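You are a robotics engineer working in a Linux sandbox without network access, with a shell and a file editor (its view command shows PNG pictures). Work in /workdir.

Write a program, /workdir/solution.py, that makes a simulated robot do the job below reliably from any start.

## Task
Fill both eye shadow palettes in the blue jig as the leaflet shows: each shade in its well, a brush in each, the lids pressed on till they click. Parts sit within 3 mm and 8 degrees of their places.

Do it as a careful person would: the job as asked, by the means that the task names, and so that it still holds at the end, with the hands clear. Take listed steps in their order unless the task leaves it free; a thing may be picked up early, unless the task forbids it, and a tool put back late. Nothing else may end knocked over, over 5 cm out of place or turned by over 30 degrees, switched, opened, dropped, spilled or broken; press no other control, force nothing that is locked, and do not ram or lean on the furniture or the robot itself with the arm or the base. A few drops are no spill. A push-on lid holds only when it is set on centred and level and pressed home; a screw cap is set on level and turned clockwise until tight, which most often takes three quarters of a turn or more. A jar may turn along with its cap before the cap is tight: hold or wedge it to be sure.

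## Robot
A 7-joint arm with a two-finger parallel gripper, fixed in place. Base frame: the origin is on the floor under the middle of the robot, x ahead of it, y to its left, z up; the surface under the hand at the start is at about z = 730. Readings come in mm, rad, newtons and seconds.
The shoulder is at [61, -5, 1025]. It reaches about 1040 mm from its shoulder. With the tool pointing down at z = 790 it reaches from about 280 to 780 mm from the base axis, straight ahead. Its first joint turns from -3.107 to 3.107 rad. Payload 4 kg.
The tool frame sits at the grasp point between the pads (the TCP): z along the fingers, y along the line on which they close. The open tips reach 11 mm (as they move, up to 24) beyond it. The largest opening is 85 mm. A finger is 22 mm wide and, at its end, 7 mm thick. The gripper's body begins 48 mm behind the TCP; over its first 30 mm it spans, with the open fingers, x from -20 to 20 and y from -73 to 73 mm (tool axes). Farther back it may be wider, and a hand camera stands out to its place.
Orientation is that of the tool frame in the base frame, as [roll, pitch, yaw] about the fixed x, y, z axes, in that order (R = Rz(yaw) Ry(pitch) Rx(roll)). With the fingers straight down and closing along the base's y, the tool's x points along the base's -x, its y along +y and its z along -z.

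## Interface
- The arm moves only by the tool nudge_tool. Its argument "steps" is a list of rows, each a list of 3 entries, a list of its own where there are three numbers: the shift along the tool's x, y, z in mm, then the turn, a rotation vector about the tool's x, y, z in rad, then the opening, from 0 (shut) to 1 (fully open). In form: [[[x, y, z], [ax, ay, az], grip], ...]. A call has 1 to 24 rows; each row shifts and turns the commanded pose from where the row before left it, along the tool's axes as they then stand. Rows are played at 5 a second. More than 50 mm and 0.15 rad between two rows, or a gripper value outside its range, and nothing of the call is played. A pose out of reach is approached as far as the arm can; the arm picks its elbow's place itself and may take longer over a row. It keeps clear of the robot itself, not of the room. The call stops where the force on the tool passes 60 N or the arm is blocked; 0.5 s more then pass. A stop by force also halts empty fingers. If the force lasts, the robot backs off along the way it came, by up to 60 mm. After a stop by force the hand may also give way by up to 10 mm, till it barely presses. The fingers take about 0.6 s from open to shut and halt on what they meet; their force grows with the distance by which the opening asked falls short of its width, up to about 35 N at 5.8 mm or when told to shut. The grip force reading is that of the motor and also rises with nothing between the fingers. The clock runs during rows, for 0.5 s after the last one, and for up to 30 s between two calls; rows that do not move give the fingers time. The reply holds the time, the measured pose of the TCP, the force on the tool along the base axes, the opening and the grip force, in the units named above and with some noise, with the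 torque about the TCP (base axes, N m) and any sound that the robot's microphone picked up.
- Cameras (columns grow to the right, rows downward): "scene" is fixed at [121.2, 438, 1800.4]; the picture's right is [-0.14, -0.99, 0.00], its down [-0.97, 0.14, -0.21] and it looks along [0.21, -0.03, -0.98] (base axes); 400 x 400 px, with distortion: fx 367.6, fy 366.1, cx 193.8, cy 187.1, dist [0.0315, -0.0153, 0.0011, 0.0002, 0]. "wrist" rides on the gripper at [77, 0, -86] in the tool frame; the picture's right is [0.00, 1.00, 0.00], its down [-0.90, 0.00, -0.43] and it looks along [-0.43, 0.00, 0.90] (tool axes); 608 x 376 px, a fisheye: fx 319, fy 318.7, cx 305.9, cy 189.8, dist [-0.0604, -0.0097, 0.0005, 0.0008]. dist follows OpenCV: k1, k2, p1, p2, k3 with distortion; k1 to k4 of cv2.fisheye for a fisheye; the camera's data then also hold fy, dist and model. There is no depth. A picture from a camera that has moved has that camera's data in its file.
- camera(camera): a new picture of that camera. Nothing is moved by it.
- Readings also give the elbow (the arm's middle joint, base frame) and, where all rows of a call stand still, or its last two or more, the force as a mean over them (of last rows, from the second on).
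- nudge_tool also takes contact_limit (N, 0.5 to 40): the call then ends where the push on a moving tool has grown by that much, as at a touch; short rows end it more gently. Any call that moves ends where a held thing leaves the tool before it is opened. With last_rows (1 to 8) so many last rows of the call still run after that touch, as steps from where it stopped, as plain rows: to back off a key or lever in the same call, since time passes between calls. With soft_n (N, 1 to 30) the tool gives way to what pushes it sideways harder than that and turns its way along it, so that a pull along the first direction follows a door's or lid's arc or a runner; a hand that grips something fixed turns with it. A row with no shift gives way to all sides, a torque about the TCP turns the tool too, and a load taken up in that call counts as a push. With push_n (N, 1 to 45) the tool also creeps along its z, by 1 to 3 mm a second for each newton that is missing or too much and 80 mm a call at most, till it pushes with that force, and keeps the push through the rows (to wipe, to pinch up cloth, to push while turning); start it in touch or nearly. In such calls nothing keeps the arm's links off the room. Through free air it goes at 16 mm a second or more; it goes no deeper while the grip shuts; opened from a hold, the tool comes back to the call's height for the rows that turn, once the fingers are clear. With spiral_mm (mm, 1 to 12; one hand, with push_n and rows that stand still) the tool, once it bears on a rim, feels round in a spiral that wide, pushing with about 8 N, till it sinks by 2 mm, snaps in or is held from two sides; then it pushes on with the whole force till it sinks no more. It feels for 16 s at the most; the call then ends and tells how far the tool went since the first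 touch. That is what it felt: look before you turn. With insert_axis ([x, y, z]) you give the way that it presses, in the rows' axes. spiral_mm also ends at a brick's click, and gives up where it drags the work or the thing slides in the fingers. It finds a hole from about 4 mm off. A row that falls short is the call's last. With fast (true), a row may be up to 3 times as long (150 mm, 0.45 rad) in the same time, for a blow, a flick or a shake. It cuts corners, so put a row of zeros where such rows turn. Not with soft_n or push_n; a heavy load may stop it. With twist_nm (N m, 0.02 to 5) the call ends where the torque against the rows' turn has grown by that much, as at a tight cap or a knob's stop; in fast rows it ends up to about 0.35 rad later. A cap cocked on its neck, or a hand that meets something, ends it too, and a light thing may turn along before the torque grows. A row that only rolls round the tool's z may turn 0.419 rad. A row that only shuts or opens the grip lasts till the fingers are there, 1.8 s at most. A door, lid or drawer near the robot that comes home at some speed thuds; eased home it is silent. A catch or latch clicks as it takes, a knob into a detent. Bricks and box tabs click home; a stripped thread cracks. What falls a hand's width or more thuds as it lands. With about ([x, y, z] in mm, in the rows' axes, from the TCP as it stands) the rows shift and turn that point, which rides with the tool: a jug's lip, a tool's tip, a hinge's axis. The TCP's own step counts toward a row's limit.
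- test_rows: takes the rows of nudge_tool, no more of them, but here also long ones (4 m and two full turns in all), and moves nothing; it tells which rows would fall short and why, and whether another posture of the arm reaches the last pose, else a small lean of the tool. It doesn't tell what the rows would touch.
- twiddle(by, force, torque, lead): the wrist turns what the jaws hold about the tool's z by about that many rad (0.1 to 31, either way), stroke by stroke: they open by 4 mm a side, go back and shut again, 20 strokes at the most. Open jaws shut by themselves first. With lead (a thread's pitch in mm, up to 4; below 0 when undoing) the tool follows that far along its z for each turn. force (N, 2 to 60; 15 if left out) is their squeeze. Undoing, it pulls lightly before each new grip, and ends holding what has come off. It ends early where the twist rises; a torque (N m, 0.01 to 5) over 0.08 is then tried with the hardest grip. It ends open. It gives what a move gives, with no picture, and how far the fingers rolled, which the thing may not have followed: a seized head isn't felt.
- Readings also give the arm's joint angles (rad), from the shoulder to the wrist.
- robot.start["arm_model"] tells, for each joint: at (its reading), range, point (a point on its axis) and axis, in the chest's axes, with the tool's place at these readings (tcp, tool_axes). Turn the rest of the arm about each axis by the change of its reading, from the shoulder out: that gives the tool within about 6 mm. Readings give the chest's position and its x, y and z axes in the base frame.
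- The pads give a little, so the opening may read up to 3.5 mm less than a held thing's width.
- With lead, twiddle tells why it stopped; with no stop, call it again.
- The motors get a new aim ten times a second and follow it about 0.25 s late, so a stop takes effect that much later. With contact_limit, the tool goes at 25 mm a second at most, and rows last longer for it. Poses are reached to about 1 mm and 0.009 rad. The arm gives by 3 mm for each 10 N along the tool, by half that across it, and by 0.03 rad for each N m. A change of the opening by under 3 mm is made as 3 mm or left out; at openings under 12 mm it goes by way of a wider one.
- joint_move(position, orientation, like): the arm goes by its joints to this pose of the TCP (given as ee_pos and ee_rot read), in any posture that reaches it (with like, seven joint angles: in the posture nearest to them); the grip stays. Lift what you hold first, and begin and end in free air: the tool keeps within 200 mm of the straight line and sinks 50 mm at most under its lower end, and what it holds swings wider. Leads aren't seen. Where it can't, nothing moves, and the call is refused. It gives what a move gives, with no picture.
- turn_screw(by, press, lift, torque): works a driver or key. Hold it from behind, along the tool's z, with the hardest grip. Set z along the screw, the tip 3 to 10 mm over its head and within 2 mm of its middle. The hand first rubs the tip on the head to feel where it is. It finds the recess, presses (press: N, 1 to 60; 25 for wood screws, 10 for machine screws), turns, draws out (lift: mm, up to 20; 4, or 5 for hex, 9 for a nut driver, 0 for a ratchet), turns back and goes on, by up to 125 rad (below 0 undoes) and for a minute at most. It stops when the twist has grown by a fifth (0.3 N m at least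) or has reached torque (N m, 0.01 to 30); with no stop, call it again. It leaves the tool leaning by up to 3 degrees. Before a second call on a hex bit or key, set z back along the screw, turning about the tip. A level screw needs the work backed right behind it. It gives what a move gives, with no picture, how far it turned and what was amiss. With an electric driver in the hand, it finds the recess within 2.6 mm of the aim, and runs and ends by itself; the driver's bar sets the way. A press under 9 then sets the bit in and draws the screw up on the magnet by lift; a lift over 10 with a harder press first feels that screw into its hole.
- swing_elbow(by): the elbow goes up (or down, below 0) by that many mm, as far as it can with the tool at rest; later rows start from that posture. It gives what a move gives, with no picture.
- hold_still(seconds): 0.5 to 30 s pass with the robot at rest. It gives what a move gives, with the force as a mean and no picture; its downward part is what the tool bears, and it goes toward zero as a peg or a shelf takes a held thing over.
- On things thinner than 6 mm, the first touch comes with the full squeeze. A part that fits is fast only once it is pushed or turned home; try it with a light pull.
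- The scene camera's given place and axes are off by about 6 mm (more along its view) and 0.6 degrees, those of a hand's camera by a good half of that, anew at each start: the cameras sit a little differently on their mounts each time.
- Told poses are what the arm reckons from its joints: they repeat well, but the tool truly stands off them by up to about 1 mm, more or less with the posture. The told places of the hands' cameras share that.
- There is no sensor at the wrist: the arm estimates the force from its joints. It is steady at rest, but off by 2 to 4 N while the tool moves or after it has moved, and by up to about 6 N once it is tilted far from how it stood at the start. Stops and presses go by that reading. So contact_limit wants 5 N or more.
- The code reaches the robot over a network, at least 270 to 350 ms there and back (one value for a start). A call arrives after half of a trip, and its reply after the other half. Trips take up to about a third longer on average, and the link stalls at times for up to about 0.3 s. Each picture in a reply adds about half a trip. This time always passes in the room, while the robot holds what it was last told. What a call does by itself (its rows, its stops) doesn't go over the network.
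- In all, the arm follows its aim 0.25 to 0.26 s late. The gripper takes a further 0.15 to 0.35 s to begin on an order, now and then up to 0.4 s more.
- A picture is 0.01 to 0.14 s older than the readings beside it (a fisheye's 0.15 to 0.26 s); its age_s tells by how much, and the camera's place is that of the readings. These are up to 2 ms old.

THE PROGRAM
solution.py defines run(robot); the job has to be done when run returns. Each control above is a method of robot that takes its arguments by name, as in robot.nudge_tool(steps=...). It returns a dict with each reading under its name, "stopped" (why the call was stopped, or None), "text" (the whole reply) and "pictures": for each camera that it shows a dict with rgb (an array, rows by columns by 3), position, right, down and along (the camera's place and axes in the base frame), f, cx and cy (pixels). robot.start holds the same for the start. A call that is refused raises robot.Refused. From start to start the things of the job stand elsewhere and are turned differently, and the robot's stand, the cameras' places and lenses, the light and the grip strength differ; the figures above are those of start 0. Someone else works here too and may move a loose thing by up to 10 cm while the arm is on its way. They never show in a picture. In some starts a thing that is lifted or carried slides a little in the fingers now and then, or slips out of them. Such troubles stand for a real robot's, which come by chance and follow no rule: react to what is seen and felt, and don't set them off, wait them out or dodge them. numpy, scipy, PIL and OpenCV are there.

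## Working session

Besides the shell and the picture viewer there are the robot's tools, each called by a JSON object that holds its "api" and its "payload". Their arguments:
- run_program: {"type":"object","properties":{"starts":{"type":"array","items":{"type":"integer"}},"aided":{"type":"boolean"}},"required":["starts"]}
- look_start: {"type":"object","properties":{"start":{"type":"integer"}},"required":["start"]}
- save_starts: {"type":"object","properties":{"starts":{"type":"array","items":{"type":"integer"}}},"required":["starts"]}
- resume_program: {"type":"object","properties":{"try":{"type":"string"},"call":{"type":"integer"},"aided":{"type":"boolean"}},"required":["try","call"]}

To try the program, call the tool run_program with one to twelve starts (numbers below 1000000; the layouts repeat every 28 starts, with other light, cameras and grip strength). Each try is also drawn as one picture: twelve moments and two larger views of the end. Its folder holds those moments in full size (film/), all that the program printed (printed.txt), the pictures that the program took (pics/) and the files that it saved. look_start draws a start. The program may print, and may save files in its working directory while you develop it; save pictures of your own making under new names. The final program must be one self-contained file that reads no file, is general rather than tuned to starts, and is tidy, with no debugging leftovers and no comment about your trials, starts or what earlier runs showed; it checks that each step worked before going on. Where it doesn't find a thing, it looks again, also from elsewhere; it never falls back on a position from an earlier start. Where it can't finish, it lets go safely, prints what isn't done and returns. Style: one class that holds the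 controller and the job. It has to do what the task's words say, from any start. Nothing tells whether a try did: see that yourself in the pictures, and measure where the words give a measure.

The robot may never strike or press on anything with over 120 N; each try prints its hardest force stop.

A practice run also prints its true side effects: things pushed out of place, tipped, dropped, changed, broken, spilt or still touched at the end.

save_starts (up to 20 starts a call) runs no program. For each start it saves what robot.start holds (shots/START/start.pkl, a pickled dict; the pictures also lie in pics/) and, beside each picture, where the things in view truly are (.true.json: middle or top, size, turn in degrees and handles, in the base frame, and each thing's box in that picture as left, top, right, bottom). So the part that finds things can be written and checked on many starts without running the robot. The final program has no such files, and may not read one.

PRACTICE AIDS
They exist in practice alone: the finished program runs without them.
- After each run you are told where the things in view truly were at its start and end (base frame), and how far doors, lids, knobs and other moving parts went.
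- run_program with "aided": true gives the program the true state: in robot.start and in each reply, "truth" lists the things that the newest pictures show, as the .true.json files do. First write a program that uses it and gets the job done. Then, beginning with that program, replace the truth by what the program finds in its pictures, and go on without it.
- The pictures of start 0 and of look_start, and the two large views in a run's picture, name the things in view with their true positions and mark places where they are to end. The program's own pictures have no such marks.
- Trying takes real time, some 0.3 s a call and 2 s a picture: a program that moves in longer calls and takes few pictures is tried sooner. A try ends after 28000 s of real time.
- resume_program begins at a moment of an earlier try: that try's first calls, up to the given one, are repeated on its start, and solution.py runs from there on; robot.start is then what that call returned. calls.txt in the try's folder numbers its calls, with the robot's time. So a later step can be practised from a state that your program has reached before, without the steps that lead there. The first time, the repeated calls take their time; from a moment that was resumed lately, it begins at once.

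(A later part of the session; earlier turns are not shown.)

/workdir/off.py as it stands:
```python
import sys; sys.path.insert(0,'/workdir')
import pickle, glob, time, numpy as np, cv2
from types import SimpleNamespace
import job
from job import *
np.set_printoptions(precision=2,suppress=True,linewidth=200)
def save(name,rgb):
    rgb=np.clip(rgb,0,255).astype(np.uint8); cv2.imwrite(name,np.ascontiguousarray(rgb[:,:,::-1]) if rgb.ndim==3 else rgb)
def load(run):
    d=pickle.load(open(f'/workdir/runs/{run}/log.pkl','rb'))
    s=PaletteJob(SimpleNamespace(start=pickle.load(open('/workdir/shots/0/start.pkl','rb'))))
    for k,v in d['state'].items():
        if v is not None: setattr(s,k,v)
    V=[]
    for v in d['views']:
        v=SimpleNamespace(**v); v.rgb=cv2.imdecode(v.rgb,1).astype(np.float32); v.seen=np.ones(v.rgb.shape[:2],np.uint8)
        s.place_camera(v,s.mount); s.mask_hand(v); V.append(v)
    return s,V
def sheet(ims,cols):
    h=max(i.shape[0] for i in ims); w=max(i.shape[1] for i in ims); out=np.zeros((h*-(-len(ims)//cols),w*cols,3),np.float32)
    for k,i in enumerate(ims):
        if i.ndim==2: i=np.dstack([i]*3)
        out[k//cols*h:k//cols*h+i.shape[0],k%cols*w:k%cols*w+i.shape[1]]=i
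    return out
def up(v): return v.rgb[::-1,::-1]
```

View /workdir/tmp/a.png

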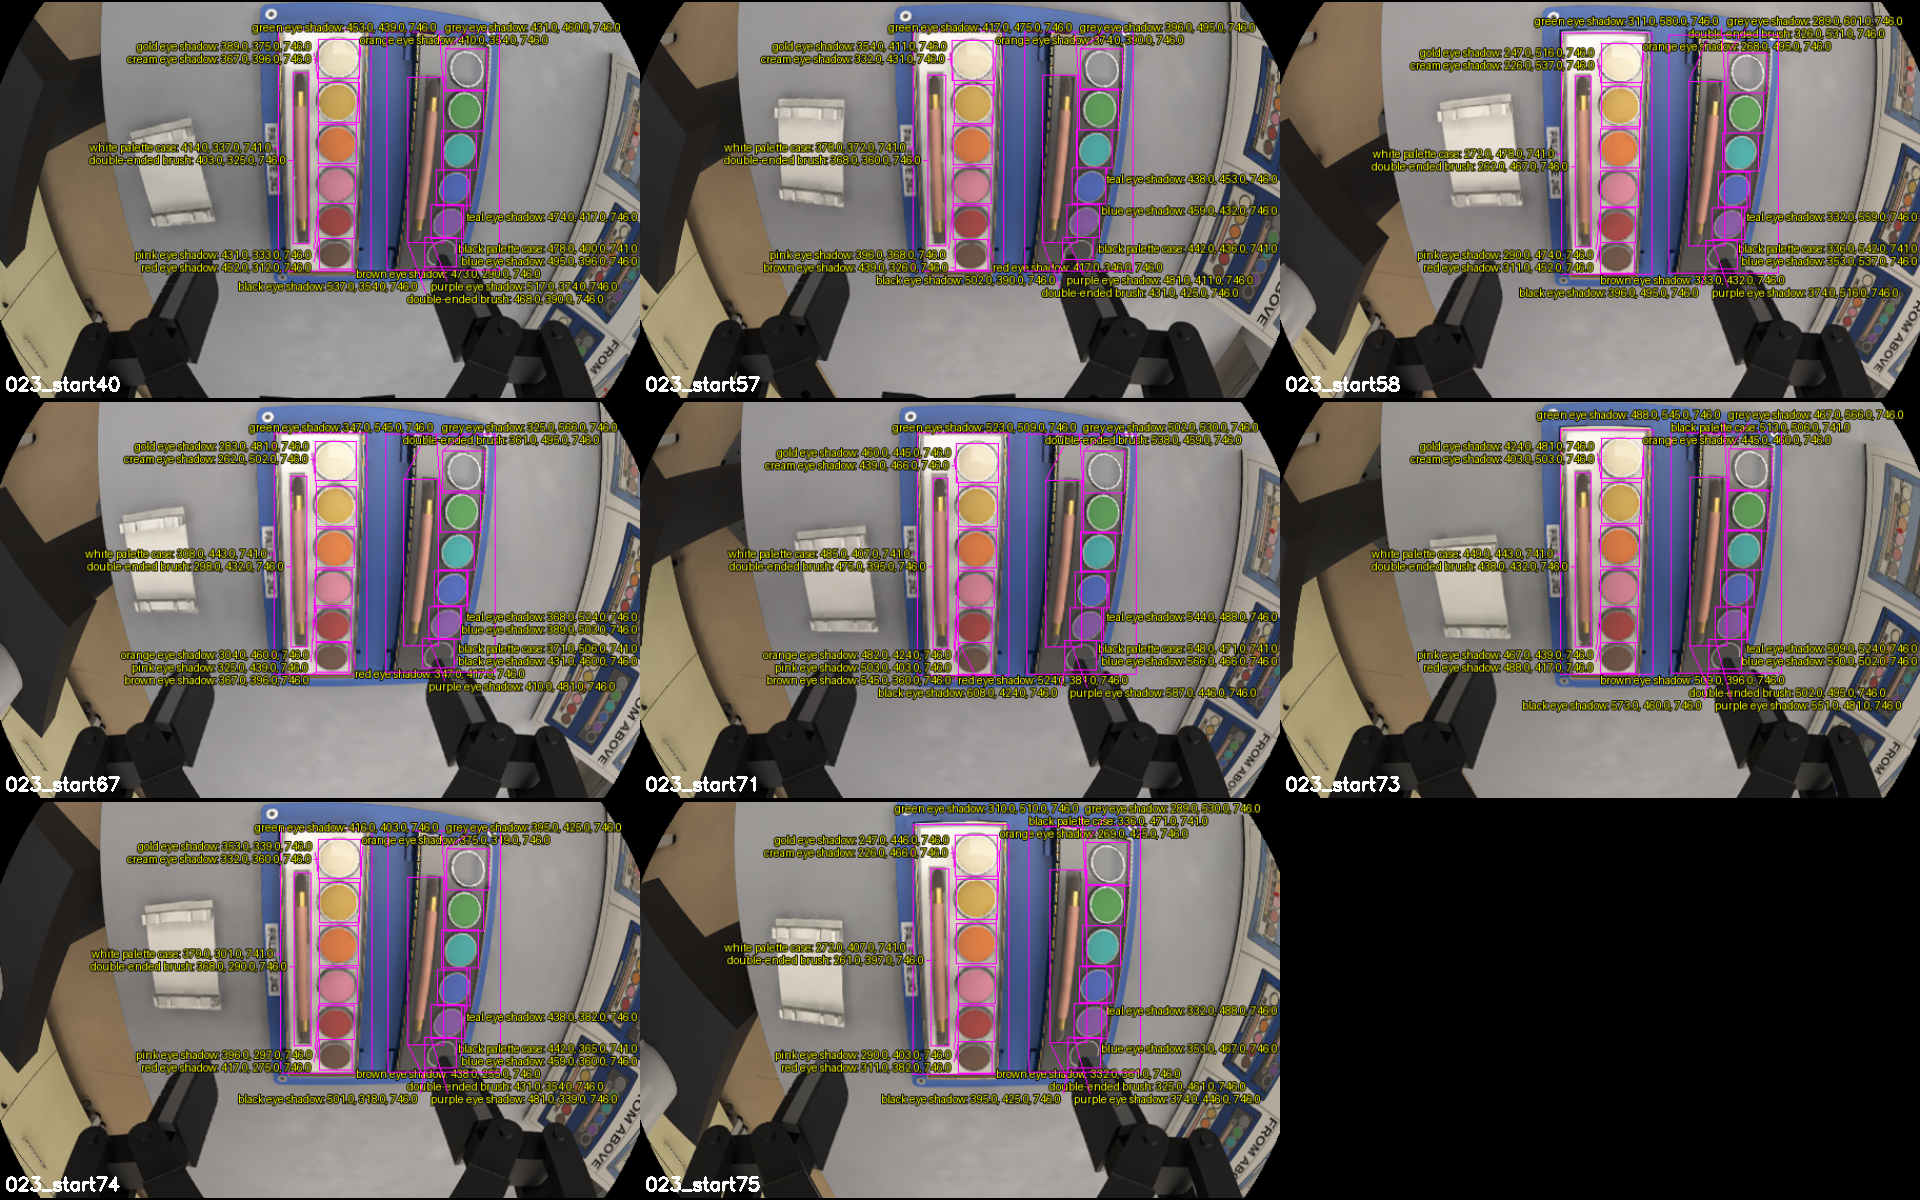

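{"api": "run_program", "payload": {"starts": [84,87,88,90,91,92,93,94,97,100], "aided": true}}

```text
start 84: the program ran to its end; ended at 665 s after 395 calls; force stops 0; side effects: none; picture: runs/024_start84/film.png
truly, at the start (base frame, mm): white palette case middle [121.0, 548.0, 735.0], turned -42.0 degrees; cream eye shadow middle [493.0, 300.0, 734.0], turned 163.0 degrees; gold eye shadow middle [533.0, 546.0, 734.0], turned -15.0 degrees; orange eye shadow middle [436.0, 285.0, 734.0], turned 40.0 degrees; pink eye shadow middle [431.0, 219.0, 734.0], turned 176.0 degrees; red eye shadow middle [552.0, 94.0, 734.0], turned 138.0 degrees; brown eye shadow middle [555.0, 188.0, 734.0], turned 127.0 degrees; double-ended brush middle [291.0, 330.0, 743.0], turned -50.0 degrees; black palette case middle [174.0, 624.0, 735.0], turned -44.0 degrees; grey eye shadow middle [555.0, 335.0, 734.0], turned -44.0 degrees; green eye shadow middle [781.0, 329.0, 734.0], turned 177.0 degrees; teal eye shadow middle [585.0, 482.0, 734.0], turned -103.0 degrees; blue eye shadow middle [628.0, 352.0, 734.0], turned -74.0 degrees; purple eye shadow middle [404.0, 647.0, 734.0], turned 103.0 degrees; black eye shadow middle [474.0, 613.0, 734.0], turned -159.0 degrees; double-ended brush middle [322.0, 355.0, 743.0], turned -50.0 degrees
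truly, at the end (base frame, mm): white palette case middle [379.0, 442.0, 741.0], turned -45.0 degrees; cream eye shadow middle [332.0, 502.0, 746.0], turned 163.0 degrees; gold eye shadow middle [353.0, 481.0, 746.0], turned -75.0 degrees; orange eye shadow middle [375.0, 459.0, 746.0], turned 40.0 degrees; pink eye shadow middle [396.0, 439.0, 746.0], turned 177.0 degrees; red eye shadow middle [418.0, 417.0, 746.0], turned 138.0 degrees; brown eye shadow middle [439.0, 396.0, 746.0], turned 127.0 degrees; double-ended brush middle [368.0, 432.0, 746.0], turned -45.0 degrees; black palette case middle [442.0, 506.0, 741.0], turned -45.0 degrees; grey eye shadow middle [395.0, 566.0, 746.0], turned -44.0 degrees; green eye shadow middle [417.0, 545.0, 746.0], turned -92.0 degrees; teal eye shadow middle [438.0, 524.0, 746.0], turned -148.0 degrees; blue eye shadow middle [459.0, 503.0, 746.0], turned -74.0 degrees; purple eye shadow middle [480.0, 481.0, 746.0], turned 163.0 degrees; black eye shadow middle [502.0, 460.0, 746.0], turned 141.0 degrees; double-ended brush middle [431.0, 495.0, 746.0], turned -45.0 degrees
Both palettes are filled and shut.

start 87: the program ran to its end; ended at 824 s after 465 calls; force stops 0; side effects: none; picture: runs/024_start87/film.png
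truly, at the start (base frame, mm): white palette case middle [117.0, 365.0, 735.0], turned 133.0 degrees; cream eye shadow middle [461.0, 471.0, 734.0], turned 122.0 degrees; gold eye shadow middle [666.0, 96.0, 734.0], turned 171.0 degrees; orange eye shadow middle [773.0, 220.0, 734.0], turned 90.0 degrees; pink eye shadow middle [374.0, 80.0, 734.0], turned 29.0 degrees; red eye shadow middle [728.0, 42.0, 734.0], turned 174.0 degrees; brown eye shadow middle [541.0, 170.0, 734.0], turned 162.0 degrees; double-ended brush middle [258.0, 233.0, 743.0], turned -63.0 degrees; black palette case middle [152.0, 448.0, 735.0], turned -43.0 degrees; grey eye shadow middle [636.0, 294.0, 734.0], turned 169.0 degrees; green eye shadow middle [586.0, 224.0, 734.0], turned -46.0 degrees; teal eye shadow middle [561.0, -2.0, 734.0], turned 158.0 degrees; blue eye shadow middle [567.0, 278.0, 734.0], turned -148.0 degrees; purple eye shadow middle [560.0, 365.0, 734.0], turned 141.0 degrees; black eye shadow middle [678.0, 164.0, 734.0], turned -57.0 degrees; double-ended brush middle [294.0, 251.0, 743.0], turned -63.0 degrees
truly, at the end (base frame, mm): white palette case middle [379.0, 301.0, 741.0], turned -45.0 degrees; cream eye shadow middle [333.0, 360.0, 746.0], turned 2.0 degrees; gold eye shadow middle [354.0, 339.0, 746.0], turned 171.0 degrees; orange eye shadow middle [375.0, 318.0, 746.0], turned 60.0 degrees; pink eye shadow middle [396.0, 297.0, 746.0], turned 29.0 degrees; red eye shadow middle [418.0, 275.0, 746.0], turned 175.0 degrees; brown eye shadow middle [438.0, 255.0, 746.0], turned 162.0 degrees; double-ended brush middle [431.0, 354.0, 746.0], turned -45.0 degrees; black palette case middle [442.0, 365.0, 741.0], turned -45.0 degrees; grey eye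 shadow middle [396.0, 425.0, 746.0], turned 169.0 degrees; green eye shadow middle [417.0, 404.0, 746.0], turned -46.0 degrees; teal eye shadow middle [438.0, 383.0, 746.0], turned -158.0 degrees; blue eye shadow middle [459.0, 361.0, 746.0], turned -147.0 degrees; purple eye shadow middle [481.0, 340.0, 746.0], turned 6.0 degrees; black eye shadow middle [501.0, 319.0, 746.0], turned -57.0 degrees; double-ended brush middle [369.0, 289.0, 746.0], turned -45.0 degrees
The teal pan: a move was stopped (stopped in row 9: the held thing left the tool; the commanded pose is now the measured one).
The teal pan: it is not in the fingers.
Both palettes are filled and shut.

start 88: the program ran to its end; ended at 654 s after 392 calls; force stops 0; side effects: none; picture: runs/024_start88/film.png
truly, at the start (base frame, mm): white palette case middle [74.0, 499.0, 735.0], turned 122.0 degrees; cream eye shadow middle [703.0, 43.0, 734.0], turned 108.0 degrees; gold eye shadow middle [413.0, 144.0, 734.0], turned -26.0 degrees; orange eye shadow middle [407.0, 232.0, 734.0], turned -10.0 degrees; pink eye shadow middle [503.0, 237.0, 734.0], turned -63.0 degrees; red eye shadow middle [554.0, 190.0, 734.0], turned 89.0 degrees; brown eye shadow middle [586.0, 234.0, 734.0], turned 94.0 degrees; double-ended brush middle [282.0, 259.0, 743.0], turned -40.0 degrees; black palette case middle [189.0, 521.0, 735.0], turned -46.0 degrees; grey eye shadow middle [525.0, 84.0, 734.0], turned 5.0 degrees; green eye shadow middle [692.0, 351.0, 734.0], turned -126.0 degrees; teal eye shadow middle [624.0, 374.0, 734.0], turned -135.0 degrees; blue eye shadow middle [762.0, 349.0, 734.0], turned 160.0 degrees; purple eye shadow middle [492.0, 164.0, 734.0], turned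 -76.0 degrees; black eye shadow middle [620.0, 147.0, 734.0], turned -3.0 degrees; double-ended brush middle [308.0, 289.0, 743.0], turned -40.0 degrees
truly, at the end (base frame, mm): white palette case middle [378.0, 372.0, 741.0], turned -45.0 degrees; cream eye shadow middle [332.0, 431.0, 746.0], turned 93.0 degrees; gold eye shadow middle [353.0, 411.0, 746.0], turned -26.0 degrees; orange eye shadow middle [375.0, 389.0, 746.0], turned -10.0 degrees; pink eye shadow middle [396.0, 368.0, 746.0], turned -63.0 degrees; red eye shadow middle [417.0, 347.0, 746.0], turned 89.0 degrees; brown eye shadow middle [438.0, 326.0, 746.0], turned 93.0 degrees; double-ended brush middle [431.0, 425.0, 746.0], turned -45.0 degrees; black palette case middle [442.0, 435.0, 741.0], turned -45.0 degrees; grey eye shadow middle [396.0, 495.0, 746.0], turned 5.0 degrees; green eye shadow middle [417.0, 474.0, 746.0], turned -142.0 degrees; teal eye shadow middle [438.0, 453.0, 746.0], turned -135.0 degrees; blue eye shadow middle [459.0, 432.0, 746.0], turned -94.0 degrees; purple eye shadow middle [481.0, 410.0, 746.0], turned -75.0 degrees; black eye shadow middle [502.0, 389.0, 746.0], turned -3.0 degrees; double-ended brush middle [368.0, 361.0, 746.0], turned -45.0 degrees
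Both palettes are filled and shut.

start 90: the program ran to its end; ended at 795 s after 471 calls; force stops 0; side effects: none; picture: runs/024_start90/film.png
truly, at the start (base frame, mm): white palette case middle [46.0, 593.0, 735.0], turned -45.0 degrees; cream eye shadow middle [401.0, 268.0, 734.0], turned 24.0 degrees; gold eye shadow middle [531.0, 231.0, 734.0], turned -137.0 degrees; orange eye shadow middle [589.0, 161.0, 734.0], turned 129.0 degrees; pink eye shadow middle [183.0, 506.0, 734.0], turned 123.0 degrees; red eye shadow middle [436.0, 227.0, 734.0], turned 18.0 degrees; brown eye shadow middle [633.0, 243.0, 734.0], turned -139.0 degrees; double-ended brush middle [243.0, 359.0, 743.0], turned -40.0 degrees; black palette case middle [103.0, 638.0, 735.0], turned -45.0 degrees; grey eye shadow middle [479.0, 309.0, 734.0], turned 101.0 degrees; green eye shadow middle [709.0, 402.0, 734.0], turned 26.0 degrees; teal eye shadow middle [535.0, 424.0, 734.0], turned 170.0 degrees; blue eye shadow middle [620.0, 354.0, 734.0], turned 90.0 degrees; purple eye shadow middle [511.0, 176.0, 734.0], turned 98.0 degrees; black eye shadow middle [444.0, 624.0, 734.0], turned -57.0 degrees; double-ended brush middle [268.0, 390.0, 743.0], turned -40.0 degrees
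truly, at the end (base frame, mm): white palette case middle [343.0, 478.0, 741.0], turned -45.0 degrees; cream eye shadow middle [297.0, 537.0, 746.0], turned 25.0 degrees; gold eye shadow middle [318.0, 516.0, 746.0], turned -136.0 degrees; orange eye shadow middle [340.0, 495.0, 746.0], turned 129.0 degrees; pink eye shadow middle [360.0, 474.0, 746.0], turned 123.0 degrees; red eye shadow middle [382.0, 452.0, 746.0], turned 19.0 degrees; brown eye shadow middle [403.0, 432.0, 746.0], turned -139.0 degrees; double-ended brush middle [395.0, 531.0, 746.0], turned -45.0 degrees; black palette case middle [406.0, 542.0, 741.0], turned -45.0 degrees; grey eye shadow middle [360.0, 601.0, 746.0], turned 99.0 degrees; green eye shadow middle [381.0, 580.0, 746.0], turned -19.0 degrees; teal eye shadow middle [402.0, 559.0, 746.0], turned 170.0 degrees; blue eye shadow middle [424.0, 538.0, 746.0], turned 89.0 degrees; purple eye shadow middle [445.0, 516.0, 746.0], turned 97.0 degrees; black eye shadow middle [466.0, 495.0, 746.0], turned -131.0 degrees; double-ended brush middle [332.0, 467.0, 746.0], turned -45.0 degrees
The lid of the black case: it is not in the fingers.
The lid of the black case: it does not sit in its place.
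Both palettes are filled and shut.

start 91: the program ran to its end; ended at 680 s after 395 calls; force stops 0; side effects: none; picture: runs/024_start91/film.png
truly, at the start (base frame, mm): white palette case middle [-13.0, 554.0, 735.0], turned 132.0 degrees; cream eye shadow middle [683.0, 394.0, 734.0], turned 16.0 degrees; gold eye shadow middle [500.0, 109.0, 734.0], turned 125.0 degrees; orange eye shadow middle [390.0, 201.0, 734.0], turned -154.0 degrees; pink eye shadow middle [537.0, 381.0, 734.0], turned -131.0 degrees; red eye shadow middle [93.0, 436.0, 734.0], turned 11.0 degrees; brown eye shadow middle [556.0, 494.0, 734.0], turned 162.0 degrees; double-ended brush middle [246.0, 306.0, 743.0], turned -59.0 degrees; black palette case middle [95.0, 575.0, 735.0], turned -49.0 degrees; grey eye shadow middle [495.0, 521.0, 734.0], turned 48.0 degrees; green eye shadow middle [511.0, 259.0, 734.0], turned 38.0 degrees; teal eye shadow middle [473.0, 365.0, 734.0], turned -113.0 degrees; blue eye shadow middle [686.0, 147.0, 734.0], turned -165.0 degrees; purple eye shadow middle [404.0, 302.0, 734.0], turned 42.0 degrees; black eye shadow middle [560.0, 174.0, 734.0], turned -163.0 degrees; double-ended brush middle [281.0, 326.0, 743.0], turned -59.0 degrees
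truly, at the end (base frame, mm): white palette case middle [308.0, 442.0, 741.0], turned -45.0 degrees; cream eye shadow middle [262.0, 502.0, 746.0], turned -14.0 degrees; gold eye shadow middle [283.0, 481.0, 746.0], turned 125.0 degrees; orange eye shadow middle [304.0, 460.0, 746.0], turned -153.0 degrees; pink eye shadow middle [326.0, 438.0, 746.0], turned -130.0 degrees; red eye shadow middle [347.0, 417.0, 746.0], turned 11.0 degrees; brown eye shadow middle [367.0, 396.0, 746.0], turned 41.0 degrees; double-ended brush middle [298.0, 432.0, 746.0], turned -45.0 degrees; black palette case middle [371.0, 506.0, 741.0], turned -45.0 degrees; grey eye shadow middle [325.0, 566.0, 746.0], turned -12.0 degrees; green eye shadow middle [347.0, 544.0, 746.0], turned 38.0 degrees; teal eye shadow middle [368.0, 523.0, 746.0], turned -113.0 degrees; blue eye shadow middle [389.0, 502.0, 746.0], turned -121.0 degrees; purple eye shadow middle [410.0, 481.0, 746.0], turned 41.0 degrees; black eye shadow middle [431.0, 460.0, 746.0], turned -163.0 degrees; double-ended brush middle [361.0, 495.0, 746.0], turned -45.0 degrees
Both palettes are filled and shut.

start 92: the program ran to its end; ended at 638 s after 389 calls; force stops 0; side effects: none; picture: runs/024_start92/film.png
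truly, at the start (base frame, mm): white palette case middle [138.0, 519.0, 735.0], turned -43.0 degrees; cream eye shadow middle [543.0, 573.0, 734.0], turned -60.0 degrees; gold eye shadow middle [487.0, 139.0, 734.0], turned -134.0 degrees; orange eye shadow middle [686.0, 29.0, 734.0], turned -163.0 degrees; pink eye shadow middle [553.0, 187.0, 734.0], turned 149.0 degrees; red eye shadow middle [314.0, 261.0, 734.0], turned -166.0 degrees; brown eye shadow middle [578.0, 495.0, 734.0], turned 27.0 degrees; double-ended brush middle [317.0, 336.0, 743.0], turned -46.0 degrees; black palette case middle [216.0, 569.0, 735.0], turned -45.0 degrees; grey eye shadow middle [690.0, 340.0, 734.0], turned -56.0 degrees; green eye shadow middle [624.0, 183.0, 734.0], turned -62.0 degrees; teal eye shadow middle [459.0, 249.0, 734.0], turned -69.0 degrees; blue eye shadow middle [590.0, 144.0, 734.0], turned 167.0 degrees; purple eye shadow middle [536.0, 257.0, 734.0], turned 122.0 degrees; black eye shadow middle [815.0, 194.0, 734.0], turned -135.0 degrees; double-ended brush middle [346.0, 364.0, 743.0], turned -46.0 degrees
truly, at the end (base frame, mm): white palette case middle [414.0, 407.0, 741.0], turned -45.0 degrees; cream eye shadow middle [368.0, 466.0, 746.0], turned -180.0 degrees; gold eye shadow middle [389.0, 445.0, 746.0], turned -134.0 degrees; orange eye shadow middle [410.0, 424.0, 746.0], turned -163.0 degrees; pink eye shadow middle [432.0, 403.0, 746.0], turned 148.0 degrees; red eye shadow middle [453.0, 382.0, 746.0], turned -166.0 degrees; brown eye shadow middle [474.0, 360.0, 746.0], turned -18.0 degrees; double-ended brush middle [404.0, 395.0, 746.0], turned -45.0 degrees; black palette case middle [477.0, 471.0, 741.0], turned -45.0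 degrees; grey eye shadow middle [430.0, 531.0, 746.0], turned -56.0 degrees; green eye shadow middle [452.0, 509.0, 746.0], turned -63.0 degrees; teal eye shadow middle [473.0, 488.0, 746.0], turned -69.0 degrees; blue eye shadow middle [495.0, 467.0, 746.0], turned 167.0 degrees; purple eye shadow middle [516.0, 446.0, 746.0], turned 123.0 degrees; black eye shadow middle [537.0, 424.0, 746.0], turned -30.0 degrees; double-ended brush middle [467.0, 460.0, 746.0], turned -45.0 degrees
Both palettes are filled and shut.

start 93: the program ran to its end; ended at 692 s after 429 calls; force stops 0; side effects: none; picture: runs/024_start93/film.png
truly, at the start (base frame, mm): white palette case middle [26.0, 627.0, 735.0], turned -38.0 degrees; cream eye shadow middle [456.0, 169.0, 734.0], turned 107.0 degrees; gold eye shadow middle [503.0, 564.0, 734.0], turned 34.0 degrees; orange eye shadow middle [464.0, 368.0, 734.0], turned 67.0 degrees; pink eye shadow middle [680.0, 351.0, 734.0], turned -95.0 degrees; red eye shadow middle [360.0, 363.0, 734.0], turned -47.0 degrees; brown eye shadow middle [650.0, 250.0, 734.0], turned 35.0 degrees; double-ended brush middle [191.0, 424.0, 743.0], turned -53.0 degrees; black palette case middle [92.0, 691.0, 735.0], turned -44.0 degrees; grey eye shadow middle [415.0, 269.0, 734.0], turned 44.0 degrees; green eye shadow middle [264.0, 342.0, 734.0], turned -174.0 degrees; teal eye shadow middle [563.0, 167.0, 734.0], turned 6.0 degrees; blue eye shadow middle [492.0, 433.0, 734.0], turned 11.0 degrees; purple eye shadow middle [559.0, 617.0, 734.0], turned -4.0 degrees; black eye shadow middle [488.0, 291.0, 734.0], turned 53.0 degrees; double-ended brush middle [223.0, 448.0, 743.0], turned -53.0 degrees
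truly, at the end (base frame, mm): white palette case middle [308.0, 513.0, 741.0], turned -45.0 degrees; cream eye shadow middle [262.0, 572.0, 746.0], turned 107.0 degrees; gold eye shadow middle [283.0, 551.0, 746.0], turned 48.0 degrees; orange eye shadow middle [304.0, 530.0, 746.0], turned 67.0 degrees; pink eye shadow middle [325.0, 508.0, 746.0], turned -95.0 degrees; red eye shadow middle [347.0, 487.0, 746.0], turned -47.0 degrees; brown eye shadow middle [368.0, 466.0, 746.0], turned 35.0 degrees; double-ended brush middle [361.0, 565.0, 746.0], turned -45.0 degrees; black palette case middle [372.0, 576.0, 741.0], turned -45.0 degrees; grey eye shadow middle [326.0, 636.0, 746.0], turned 44.0 degrees; green eye shadow middle [347.0, 615.0, 746.0], turned -174.0 degrees; teal eye shadow middle [368.0, 594.0, 746.0], turned 5.0 degrees; blue eye shadow middle [389.0, 572.0, 746.0], turned 11.0 degrees; purple eye shadow middle [410.0, 551.0, 746.0], turned 71.0 degrees; black eye shadow middle [432.0, 530.0, 746.0], turned 53.0 degrees; double-ended brush middle [298.0, 502.0, 746.0], turned -45.0 degrees
The lid of the black case: it is not in the fingers.
Both palettes are filled and shut.

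start 94: the program ran to its end; ended at 828 s after 501 calls; force stops 0; side effects: none; picture: runs/024_start94/film.png
truly, at the start (base frame, mm): white palette case middle [104.0, 499.0, 735.0], turned 137.0 degrees; cream eye shadow middle [656.0, 281.0, 734.0], turned -43.0 degrees; gold eye shadow middle [589.0, 382.0, 734.0], turned -45.0 degrees; orange eye shadow middle [525.0, 511.0, 734.0], turned 158.0 degrees; pink eye shadow middle [540.0, 258.0, 734.0], turned 130.0 degrees; red eye shadow middle [462.0, 296.0, 734.0], turned -104.0 degrees; brown eye shadow middle [464.0, 167.0, 734.0], turned 141.0 degrees; double-ended brush middle [216.0, 321.0, 743.0], turned -47.0 degrees; black palette case middle [129.0, 600.0, 735.0], turned -40.0 degrees; grey eye shadow middle [330.0, 234.0, 734.0], turned -103.0 degrees; green eye shadow middle [597.0, 141.0, 734.0], turned -177.0 degrees; teal eye shadow middle [462.0, 85.0, 734.0], turned -171.0 degrees; blue eye shadow middle [398.0, 303.0, 734.0], turned -35.0 degrees; purple eye shadow middle [375.0, 666.0, 734.0], turned -89.0 degrees; black eye shadow middle [511.0, 400.0, 734.0], turned -32.0 degrees; double-ended brush middle [245.0, 348.0, 743.0], turned -47.0 degrees
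truly, at the end (base frame, mm): white palette case middle [308.0, 443.0, 741.0], turned -45.0 degrees; cream eye shadow middle [261.0, 502.0, 746.0], turned -43.0 degrees; gold eye shadow middle [283.0, 481.0, 746.0], turned -44.0 degrees; orange eye shadow middle [304.0, 460.0, 746.0], turned 98.0 degrees; pink eye shadow middle [324.0, 439.0, 746.0], turned 128.0 degrees; red eye shadow middle [346.0, 418.0, 746.0], turned -105.0 degrees; brown eye shadow middle [367.0, 396.0, 746.0], turned 140.0 degrees; double-ended brush middle [361.0, 496.0, 746.0], turned -45.0 degrees; black palette case middle [371.0, 506.0, 741.0], turned -45.0 degrees; grey eye shadow middle [325.0, 566.0, 746.0], turned -106.0 degrees; green eye shadow middle [346.0, 544.0, 746.0], turned 173.0 degrees; teal eye shadow middle [368.0, 523.0, 746.0], turned -171.0 degrees; blue eye shadow middle [388.0, 502.0, 746.0], turned -35.0 degrees; purple eye shadow middle [410.0, 481.0, 746.0], turned -97.0 degrees; black eye shadow middle [431.0, 460.0, 746.0], turned -32.0 degrees; double-ended brush middle [296.0, 433.0, 746.0], turned -45.0 degrees
The green pan: a move was stopped (stopped in row 9: the held thing left the tool; the commanded pose is now the measured one).
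The purple pan: a move was stopped (stopped in row 11: the held thing left the tool; the commanded pose is now the measured one).
Both palettes are filled and shut.

start 97: the program ran to its end; ended at 813 s after 454 calls; force stops 0; side effects: none; picture: runs/024_start97/film.png
truly, at the start (base frame, mm): white palette case middle [100.0, 414.0, 735.0], turned -56.0 degrees; cream eye shadow middle [701.0, 91.0, 734.0], turned 36.0 degrees; gold eye shadow middle [307.0, 158.0, 734.0], turned -8.0 degrees; orange eye shadow middle [569.0, 139.0, 734.0], turned -142.0 degrees; pink eye shadow middle [551.0, -79.0, 734.0], turned 25.0 degrees; red eye shadow middle [532.0, 244.0, 734.0], turned -112.0 degrees; brown eye shadow middle [484.0, 6.0, 734.0], turned 141.0 degrees; double-ended brush middle [247.0, 248.0, 743.0], turned -31.0 degrees; black palette case middle [158.0, 488.0, 735.0], turned -43.0 degrees; grey eye shadow middle [568.0, 354.0, 734.0], turned 134.0 degrees; green eye shadow middle [574.0, 203.0, 734.0], turned 174.0 degrees; teal eye shadow middle [824.0, 231.0, 734.0], turned 40.0 degrees; blue eye shadow middle [613.0, 85.0, 734.0], turned -65.0 degrees; purple eye shadow middle [401.0, 152.0, 734.0], turned -179.0 degrees; black eye shadow middle [393.0, 69.0, 734.0], turned -43.0 degrees; double-ended brush middle [268.0, 283.0, 743.0], turned -31.0 degrees
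truly, at the end (base frame, mm): white palette case middle [378.0, 301.0, 741.0], turned -45.0 degrees; cream eye shadow middle [331.0, 361.0, 746.0], turned 39.0 degrees; gold eye shadow middle [353.0, 339.0, 746.0], turned -8.0 degrees; orange eye shadow middle [374.0, 318.0, 746.0], turned -147.0 degrees; pink eye shadow middle [395.0, 297.0, 746.0], turned 25.0 degrees; red eye shadow middle [417.0, 275.0, 746.0], turned -109.0 degrees; brown eye shadow middle [438.0, 254.0, 746.0], turned 141.0 degrees; double-ended brush middle [433.0, 354.0, 746.0], turned -45.0 degrees; black palette case middle [442.0, 364.0, 741.0], turned -45.0 degrees; grey eye shadow middle [396.0, 424.0, 746.0], turned -1.0 degrees; green eye shadow middle [417.0, 403.0, 746.0], turned 174.0 degrees; teal eye shadow middle [438.0, 382.0, 746.0], turned 127.0 degrees; blue eye shadow middle [460.0, 361.0, 746.0], turned -66.0 degrees; purple eye shadow middle [481.0, 339.0, 746.0], turned -179.0 degrees; black eye shadow middle [502.0, 318.0, 746.0], turned -42.0 degrees; double-ended brush middle [368.0, 290.0, 746.0], turned -45.0 degrees
The black case: a move was stopped (stopped in row 6: the held thing left the tool; the commanded pose is now the measured one).
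The cream pan: a move was stopped (stopped in row 4: the held thing left the tool; the commanded pose is now the measured one).
Both palettes are filled and shut.

start 100: the program ran to its end; ended at 673 s after 408 calls; force stops 0; side effects: none; picture: runs/024_start100/film.png
truly, at the start (base frame, mm): white palette case middle [368.0, 533.0, 735.0], turned -99.0 degrees; cream eye shadow middle [426.0, 42.0, 734.0], turned 21.0 degrees; gold eye shadow middle [345.0, 162.0, 734.0], turned -132.0 degrees; orange eye shadow middle [667.0, -18.0, 734.0], turned -5.0 degrees; pink eye shadow middle [529.0, -9.0, 734.0], turned -59.0 degrees; red eye shadow middle [676.0, 200.0, 734.0], turned -46.0 degrees; brown eye shadow middle [475.0, -116.0, 734.0], turned 149.0 degrees; double-ended brush middle [338.0, 323.0, 743.0], turned -86.0 degrees; black palette case middle [470.0, 513.0, 735.0], turned -91.0 degrees; grey eye shadow middle [348.0, 29.0, 734.0], turned -99.0 degrees; green eye shadow middle [657.0, 130.0, 734.0], turned 17.0 degrees; teal eye shadow middle [411.0, -86.0, 734.0], turned -146.0 degrees; blue eye shadow middle [762.0, -33.0, 734.0], turned -179.0 degrees; purple eye shadow middle [674.0, 274.0, 734.0], turned -158.0 degrees; black eye shadow middle [527.0, 46.0, 734.0], turned 59.0 degrees; double-ended brush middle [378.0, 325.0, 743.0], turned -86.0 degrees
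truly, at the end (base frame, mm): white palette case middle [481.0, 245.0, 741.0], turned -90.0 degrees; cream eye shadow middle [490.0, 320.0, 746.0], turned 19.0 degrees; gold eye shadow middle [490.0, 290.0, 746.0], turned -132.0 degrees; orange eye shadow middle [490.0, 261.0, 746.0], turned -5.0 degrees; pink eye shadow middle [490.0, 230.0, 746.0], turned -60.0 degrees; red eye shadow middle [490.0, 201.0, 746.0], turned -106.0 degrees; brown eye shadow middle [490.0, 170.0, 746.0], turned 150.0 degrees; double-ended brush middle [555.0, 245.0, 746.0], turned -90.0 degrees; black palette case middle [571.0, 245.0, 741.0], turned -90.0 degrees; grey eye shadow middle [581.0, 320.0, 746.0], turned -98.0 degrees; green eye shadow middle [581.0, 290.0, 746.0], turned 16.0 degrees; teal eye shadow middle [581.0, 260.0, 746.0], turned -147.0 degrees; blue eye shadow middle [580.0, 230.0, 746.0], turned 151.0 degrees; purple eye shadow middle [580.0, 200.0, 746.0], turned 142.0 degrees; black eye shadow middle [580.0, 170.0, 746.0], turned 59.0 degrees; double-ended brush middle [465.0, 245.0, 746.0], turned -90.0 degrees
Both palettes are filled and shut.
```

```bash
cd /workdir && ./st.py $(cd runs; ls -d 024_*) | cut -c1-260; for r in runs/024_*; do echo -n "$(grep -c 'heard: .*snap' $r/trace.txt)/$(grep -c 'click True' $r/trace.txt) "; done
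```

```text
== 024_start100
lid blackC   l-0.64R T8.0
== 024_start84
blackC       m13(-0.1,-0.0,-6.3 t0,1 s0.83) T2.9 b14(-0.1,0.2,0.0 t0,0 s0.76)
lid whiteC   l66(0.2,1.6,0.0 t0,0 s0.93) m68(-0.3,-0.2,-0.3 t0,-1 s0.96) T4.8 b69(0.2,-0.2,0.0 t0,0 s0.94) T6.8 !click True
== 024_start87
teal         T-0.3 !FAIL a move was stopped (stopped in row 9: the held thing left t
teal         !look_for 25 [448,350,747,-1,0,-45] astray l0.00R T8.0
teal         m29(-5.0,-4.3,-0.0 t0,5 s1.00) !FAIL it is not in the fingers
teal         !look_for 30 [441,372,747,1,0,-45] astray l0.00R T8.0
== 024_start88
== 024_start90
lid blackC   l-0.40R !FAIL it is not in the fingers
lid blackC   !look_for 63 [320,736,731,0,0,133] l-0.64 m67(11.4,-11.6,-0.7 t0,-0 s0.95) T7.0 m68(7.7,-7.8,1.3 t-0,2 s0.97) T6.5 m69(7.2,-7.0,1.9 t-0,2 s0.98) T6.4 b70(3.3,-2.1,0.0 t0,0 s0.88) !FAIL it does not sit in its place
lid blackC   !look_for 71 [379,567,747,-4,3,135] astray l0.00R T10.2
== 024_start91
== 024_start92
== 024_start93
lid blackC   l-0.64R !FAIL it is not in the fingers
lid blackC   !look_for 63 [208,797,731,0,0,-29] l-0.56R T7.9
== 024_start94
whiteC       m18(-0.7,0.6,-0.5 t-0,0 s0.75) T3.6 b19(-0.1,0.2,0.0 t0,0 s0.68)
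green        T0.8 !FAIL a move was stopped (stopped in row 9: the held thing left t
green        !look_for 24 [441,390,731,0,0,-45] m28(0.2,0.1,-0.0 t-0,1 s1.00) T4.1 b29(-0.2,-0.2,0.0 t-0,1 s1.00)
purple       l0.16 T0.3 !FAIL a move was stopped (stopped in row 11: the held thing left 
purple       !look_for 37 [398,472,747,-1,-2,-45] astray l0.00R T8.1
lid blackC   l0.24 m73(-2.4,2.2,-1.2 t0,1 s0.98) T5.7 b74(1.4,-0.7,0.0 t0,0 s0.98) T8.1 !click False l0.00R T7.1
lid whiteC   l81(0.3,1.5,0.0 t0,0 s0.90) m83(0.6,-0.2,-0.3 t-0,-1 s1.00) T4.8 b84(0.1,0.6,0.0 t0,0 s0.96) T6.5 !click True
== 024_start97
blackC       T-0.7 !FAIL a move was stopped (stopped in row 6: the held thing left t
blackC       !look_for 13 [319,417,741,-1,0,-40] astray !look_for 16 [318,417,741,0,0,-40] astray l0.00R T8.6
cream        m44(-0.2,0.5,-0.0 t0,1 s0.90) T-0.2 !FAIL a move was stopped (stopped in row 4: the held thing left t
cream        !look_for 45 [331,361,742,0,-1,-45] astray
lid whiteC   m78(0.1,-0.1,-0.5 t0,0 s0.99) T8.7 m79(0.0,-0.2,-3.4 t-0,1 s0.98) T5.1 b80(-0.5,0.3,0.0 t0,0 s0.95) T7.0 !click True
2/2 2/2 2/2 2/2 2/2 2/2 2/2 2/2 2/2 2/2 
```

```bash
cd /workdir && grep -n "BRING lid of the black" -A45 runs/024_start90/trace.txt | cut -c1-175 | sed 's/ q \[.*\]//' | awk 'NR<=24 || (NR>=36 && NR<=72)' | grep -v "^--" | cut -c1-150; cat tmp/show.py | head -20
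```

```text
390:BRING lid of the black case
391-  mv 533.0 [385.51, 560.51, 800.86] h -44.89 l 0.0 err [0.49, -0.51, 0.14] [0.22, 0.0] F [0.4, 0.6, 0.4] o 85.1 0.1  
392-LOOK 60 look_from<check_filling<bring
393-  mv 536.1 [449.27, 496.99, 800.86] h -44.89 l 0.0 err [0.73, 0.21, 1.24] [0.16, -0.29] F [-0.5, 1.2, 0.8] o 85.1 0.0  
394-LOOK 61 look_from<check_filling<bring
395-  fit [60] pan [358.65, 600.6, 742.86] [-1.34, 0.26, 315.13] moved [0.46, 0.21, 0.0] share 1.0
396-  fit [60] pan [379.54, 579.28, 742.86] [-0.22, 0.99, 315.13] moved [0.09, 0.07, 0.0] share 1.0
397-  fit [60] pan [400.71, 558.17, 742.86] [-0.34, 1.39, 315.13] moved [-0.0, 0.12, 0.0] share 1.0
398-  fit [60] pan [421.93, 537.61, 742.86] [-0.42, 0.83, 315.13] moved [-0.04, 0.72, 0.0] share 1.0
399-  fit [60] pan [443.03, 516.09, 742.86] [-0.46, -0.11, 315.13] moved [-0.2, 0.37, 0.0] share 1.0
400-  fit [60] pan [464.44, 494.34, 742.86] [-0.23, 1.1, 315.13] moved [-0.05, -0.21, 0.0] share 1.0
401-  fit [60] brush [393.82, 530.29, 743.36] [0.0, 0.0, 315.03] moved [-0.31, 0.11, 0.0] share 0.92
402-  grip [320.85, 743.6, 754.27] -61.65 -0.4 82.1 True
403-  mv 539.0 [449.27, 496.99, 804.27] h -44.89 l 0.0 err [0.43, 0.21, 0.33] [0.22, 0.0] F [-0.5, 1.0, 0.2] o 85.1 0.1  
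404-  mv 542.1 [310.35, 739.95, 804.27] h -61.65 l -0.4 err [1.65, -0.55, 0.53] [-0.07, -0.06] F [0.0, 0.8, -1.6] o 85.1 0.0  
405-LOOK 62 approach<pick<bring
406-  fit [62] lid [215.85, 688.63, 730.86] [0.0, 0.0, -30.23] moved [-3.51, 0.08, 0.0] share 0.99
407-  fit [62] lid [328.33, 737.9, 730.86] [0.0, 0.0, -38.67] moved [0.18, -0.36, 0.0] share 0.95
408-  grip [321.02, 743.23, 754.27] -61.59 -0.4 82.1 True
409-  mv 546.7 [321.02, 743.23, 768.27] h -61.59 l -0.4 err [0.18, -0.33, 0.53] [-0.1, -0.06] F [1.2, 0.0, 0.8] o 81.8 0.1  
410-  mv 549.2 [321.02, 743.23, 754.27] h -61.59 l -0.4 err [0.78, 0.07, -0.97] [-0.22, -0.06] F [0.0, -0.3, 1.2] o 81.8 0.1  
411-  mv 550.8 [321.02, 743.23, 754.27] h -61.59 l -0.4 err [3.58, 2.87, 11.63] [-0.25, -0.4] F [1.8, 2.2, 9.4] o 43.6 6.2 the ar
412-FAIL it is not in the fingers
413-  mv 554.1 [324.6, 746.1, 765.9] h -61.59 l -0.4 err [0.0, -0.4, -0.2] [-0.29, -0.29] F [-1.2, 0.2, -0.3] o 50.8 0.1  
425-  grip [317.33, 738.93, 754.27] -47.05 -0.64 68.0 False
426-  mv 587.8 [246.06, 635.9, 840.86] h -224.52 l 0.0 err [0.94, -0.9, 0.54] [0.23, -0.0] F [-1.1, 0.8, 0.0] o 73.9 0.1  
427-  mv 594.6 [305.99, 738.23, 804.27] h -47.05 l -0.64 err [0.21, -0.13, 0.63] [0.05, 0.06] F [-0.5, 0.5, 1.1] o 73.9 0.1  
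428-LOOK 66 approach<pick<bring
429-  fit [66] lid [216.11, 688.32, 730.86] [0.0, 0.0, -30.37] moved [-3.71, -0.73, 0.0] share 1.0
430-  fit [66] lid [320.58, 735.65, 730.86] [0.0, 0.0, 132.53] moved [0.45, -0.26, 0.0] share 0.88
431-  grip [317.8, 738.69, 754.27] -47.47 -0.64 68.0 False
432-  mv 598.6 [317.8, 738.69, 768.27] h -47.47 l -0.64 err [0.9, -0.29, 0.43] [0.07, -0.11] F [-0.6, -1.2, 0.1] o 68.0 0.0  
433-  mv 601.0 [317.8, 738.69, 754.27] h -47.47 l -0.64 err [0.0, -0.39, 0.33] [0.07, -0.11] F [-0.3, 0.5, 0.3] o 68.0 0.2  
434-  mv 602.4 [317.8, 738.69, 754.27] h -47.47 l -0.64 err [0.0, -0.39, 0.43] [0.07, -0.11] F [-0.4, 0.1, 0.4] o 56.1 35.1  
435-  mv 603.4 [317.8, 738.69, 788.27] h -47.47 l -0.64 err [-1.1, 0.11, -1.57] [0.17, -0.0] F [-0.1, -0.2, -0.9] o 56.1 35.2  
436-  mv 604.5 [316.63, 706.74, 788.7] h -47.47 l -0.64 err [-0.23, -0.24, 0.3] [0.11, -0.23] F [-0.5, -0.1, -0.6] o 56.1 34.7  
437-  mv 606.5 [402.07, 543.59, 788.7] h -44.81 l -0.64 err [0.13, 0.21, 0.4] [0.08, 0.4] F [-0.1, 0.0, 0.7] o 56.1 35.1  
438-LOOK 67 measure_grip<place<bring
439-  fit [67] lid [416.32, 529.52, 764.58] [0.05, -0.08, 135.31] moved [11.45, -11.57, -0.7] share 0.95
440-  mv 610.0 [390.55, 555.31, 774.85] h -44.91 l -0.64 err [-0.15, 0.59, 0.55] [0.18, 0.03] F [-0.2, 0.3, 1.0] o 56.1 34.7  
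441-  mv 611.6 [390.55, 555.31, 774.85] h -44.91 l -0.64 err [0.45, -0.61, 0.75] [0.18, 0.03] F [0.1, 0.2, 1.0] o 56.1 35.3  
442-  mv 613.3 [390.55, 555.31, 774.85] h -44.91 l -0.64 err [0.05, 0.39, -0.35] [-0.18, 0.03] F [1.2, 1.6, 0.4] o 56.1 35.0  
443-  mv 616.1 [390.55, 555.31, 763.35] h -44.91 l -0.64 err [0.25, -0.21, 6.95] [-0.18, 0.32] F [-1.1, 0.5, 2.6] o 56.1 34.8 stop
444-  mv 617.1 [390.8, 555.1, 784.3] h -44.91 l -0.64 err [-1.0, -0.5, -0.8] [-0.22, 0.14] F [0.8, 0.6, 0.7] o 56.1 35.2  
445-LOOK 68 measure_grip<place<bring
446-  fit [68] lid [412.09, 532.73, 760.63] [-0.23, 1.59, 134.89] moved [7.73, -7.75, 1.31] share 0.97
447-  mv 620.5 [382.38, 562.55, 774.39] h -44.82 l -0.66 err [-0.68, 0.35, -0.29] [0.15, 0.05] F [-0.7, -0.5, 1.4] o 56.1 34.8  
448-  mv 622.1 [382.38, 562.55, 774.39] h -44.82 l -0.66 err [0.72, -0.15, -0.19] [-0.3, 0.1] F [-0.3, 0.2, 0.8] o 56.1 35.3  
449-  mv 623.8 [382.38, 562.55, 774.39] h -44.82 l -0.66 err [-0.78, 0.25, -0.29] [0.15, 0.05] F [0.5, 0.9, 0.5] o 56.1 34.7  
450-  mv 627.1 [382.38, 562.55, 762.89] h -44.82 l -0.66 err [0.32, -0.15, 6.51] [0.1, -0.01] F [-0.6, 0.8, 1.5] o 56.1 34.8 stop
451-  mv 628.2 [382.7, 562.4, 783.4] h -44.82 l -0.66 err [-0.5, -0.4, -0.8] [0.14, -0.01] F [1.1, 0.3, -0.7] o 56.1 34.7  
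452-LOOK 69 measure_grip<place<bring
453-  fit [69] lid [411.52, 533.81, 761.21] [-0.09, 2.03, 135.23] moved [7.19, -7.0, 1.95] share 0.98
454-  mv 631.6 [377.46, 568.98, 773.86] h -44.78 l -0.7 err [-0.46, -0.08, -0.56] [0.04, 0.13] F [-1.3, 0.0, 0.0] o 56.1 35.0  
455-  mv 633.2 [377.46, 568.98, 773.86] h -44.78 l -0.7 err [-0.26, -0.08, 0.44] [0.01, -0.09] F [0.1, -0.2, 1.5] o 56.1 35.6  
456-  mv 636.8 [377.46, 568.98, 762.36] h -44.78 l -0.7 err [0.44, 0.12, 6.44] [0.13, 0.14] F [0.1, -0.3, 2.8] o 56.1 35.2 stoppe
457-  mv 638.2 [377.9, 569.1, 768.8] h -44.78 l -0.7 err [0.0, 0.0, -0.1] [0.01, 0.02] F [0.2, -0.2, 1.6] o 63.4 0.0  
458-  mv 639.5 [377.9, 569.1, 818.8] h -44.78 l -0.7 err [-1.0, 0.3, -0.2] [0.05, 0.14] F [-0.1, 0.6, 1.3] o 63.4 0.1  
459-LOOK 70 bring<bring<run
460-  fit [70] lid [408.06, 538.8, 742.86] [0.0, 0.0, 315.14] moved [3.28, -2.08, 0.0] share 0.88
import sys; sys.path.insert(0,'/workdir')
from off import *
ims=[]; cache={}
for a in sys.argv[1:]:
    r,i=a.split(':')
    if r not in cache: cache[r]=load(r)
    s,V=cache[r]
    for k in i.split(','):
        v=V[int(k)]; im=np.ascontiguousarray(v.rgb.copy()); cv2.putText(im,f'{r} {k}',(5,15),0,.5,(255,255,0),1); ims.append(im)
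        if v.part and v.truth:
            key=v.part.split()[0]
            print(r,k,v.tag,[{k:x for k,x in t.items() if k not in('box','boxes','name','handles')} for t in v.truth if t['name'].startswith(key)])
save('tmp/a.png',sheet(ims,2))
```

```bash
cd /workdir && python3 tmp/show.py 024_start90:62,67,68,69 024_start93:62 024_start94:73 >/dev/null; grep -n "FAIL it is not in" -B9 runs/024_start93/trace.txt | cut -c1-175 | sed 's/ q \[.*\]//'
```

```text
400-  mv 523.3 [334.96, 779.97, 804.35] h -64.3 l -0.64 err [0.44, 0.33, -1.55] [-0.3, 0.57] F [3.2, 1.0, -3.0] o 85.3 0.1  
401-LOOK 62 approach<pick<bring
402-  fit [62] lid [193.51, 720.27, 730.94] [0.0, 0.0, -44.22] moved [-4.23, 0.53, 0.0] share 1.0
403-  fit [62] lid [301.58, 830.36, 730.94] [0.0, 0.0, -41.57] moved [-2.29, 1.8, 0.0] share 0.86
404-  fit [62] lid [301.57, 830.37, 730.94] [0.0, 0.0, -41.57] moved [0.53, -1.03, 0.0] share 0.86
405-  grip [347.2, 786.84, 754.35] -64.49 -0.64 82.1 True
406-  mv 527.5 [347.2, 786.84, 768.35] h -64.49 l -0.64 err [1.1, 0.16, -0.75] [-0.1, 0.46] F [2.4, 1.5, -2.0] o 82.4 0.0  
407-  mv 529.7 [347.2, 786.84, 754.35] h -64.49 l -0.64 err [0.4, 0.66, -1.35] [-0.04, -0.06] F [2.9, 0.6, -1.8] o 82.4 0.1  
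408-  mv 531.1 [347.2, 786.84, 754.35] h -64.49 l -0.64 err [1.2, 0.56, -0.15] [-0.18, -0.0] F [4.1, -0.7, 1.3] o 44.5 0.3  
409:FAIL it is not in the fingers
```

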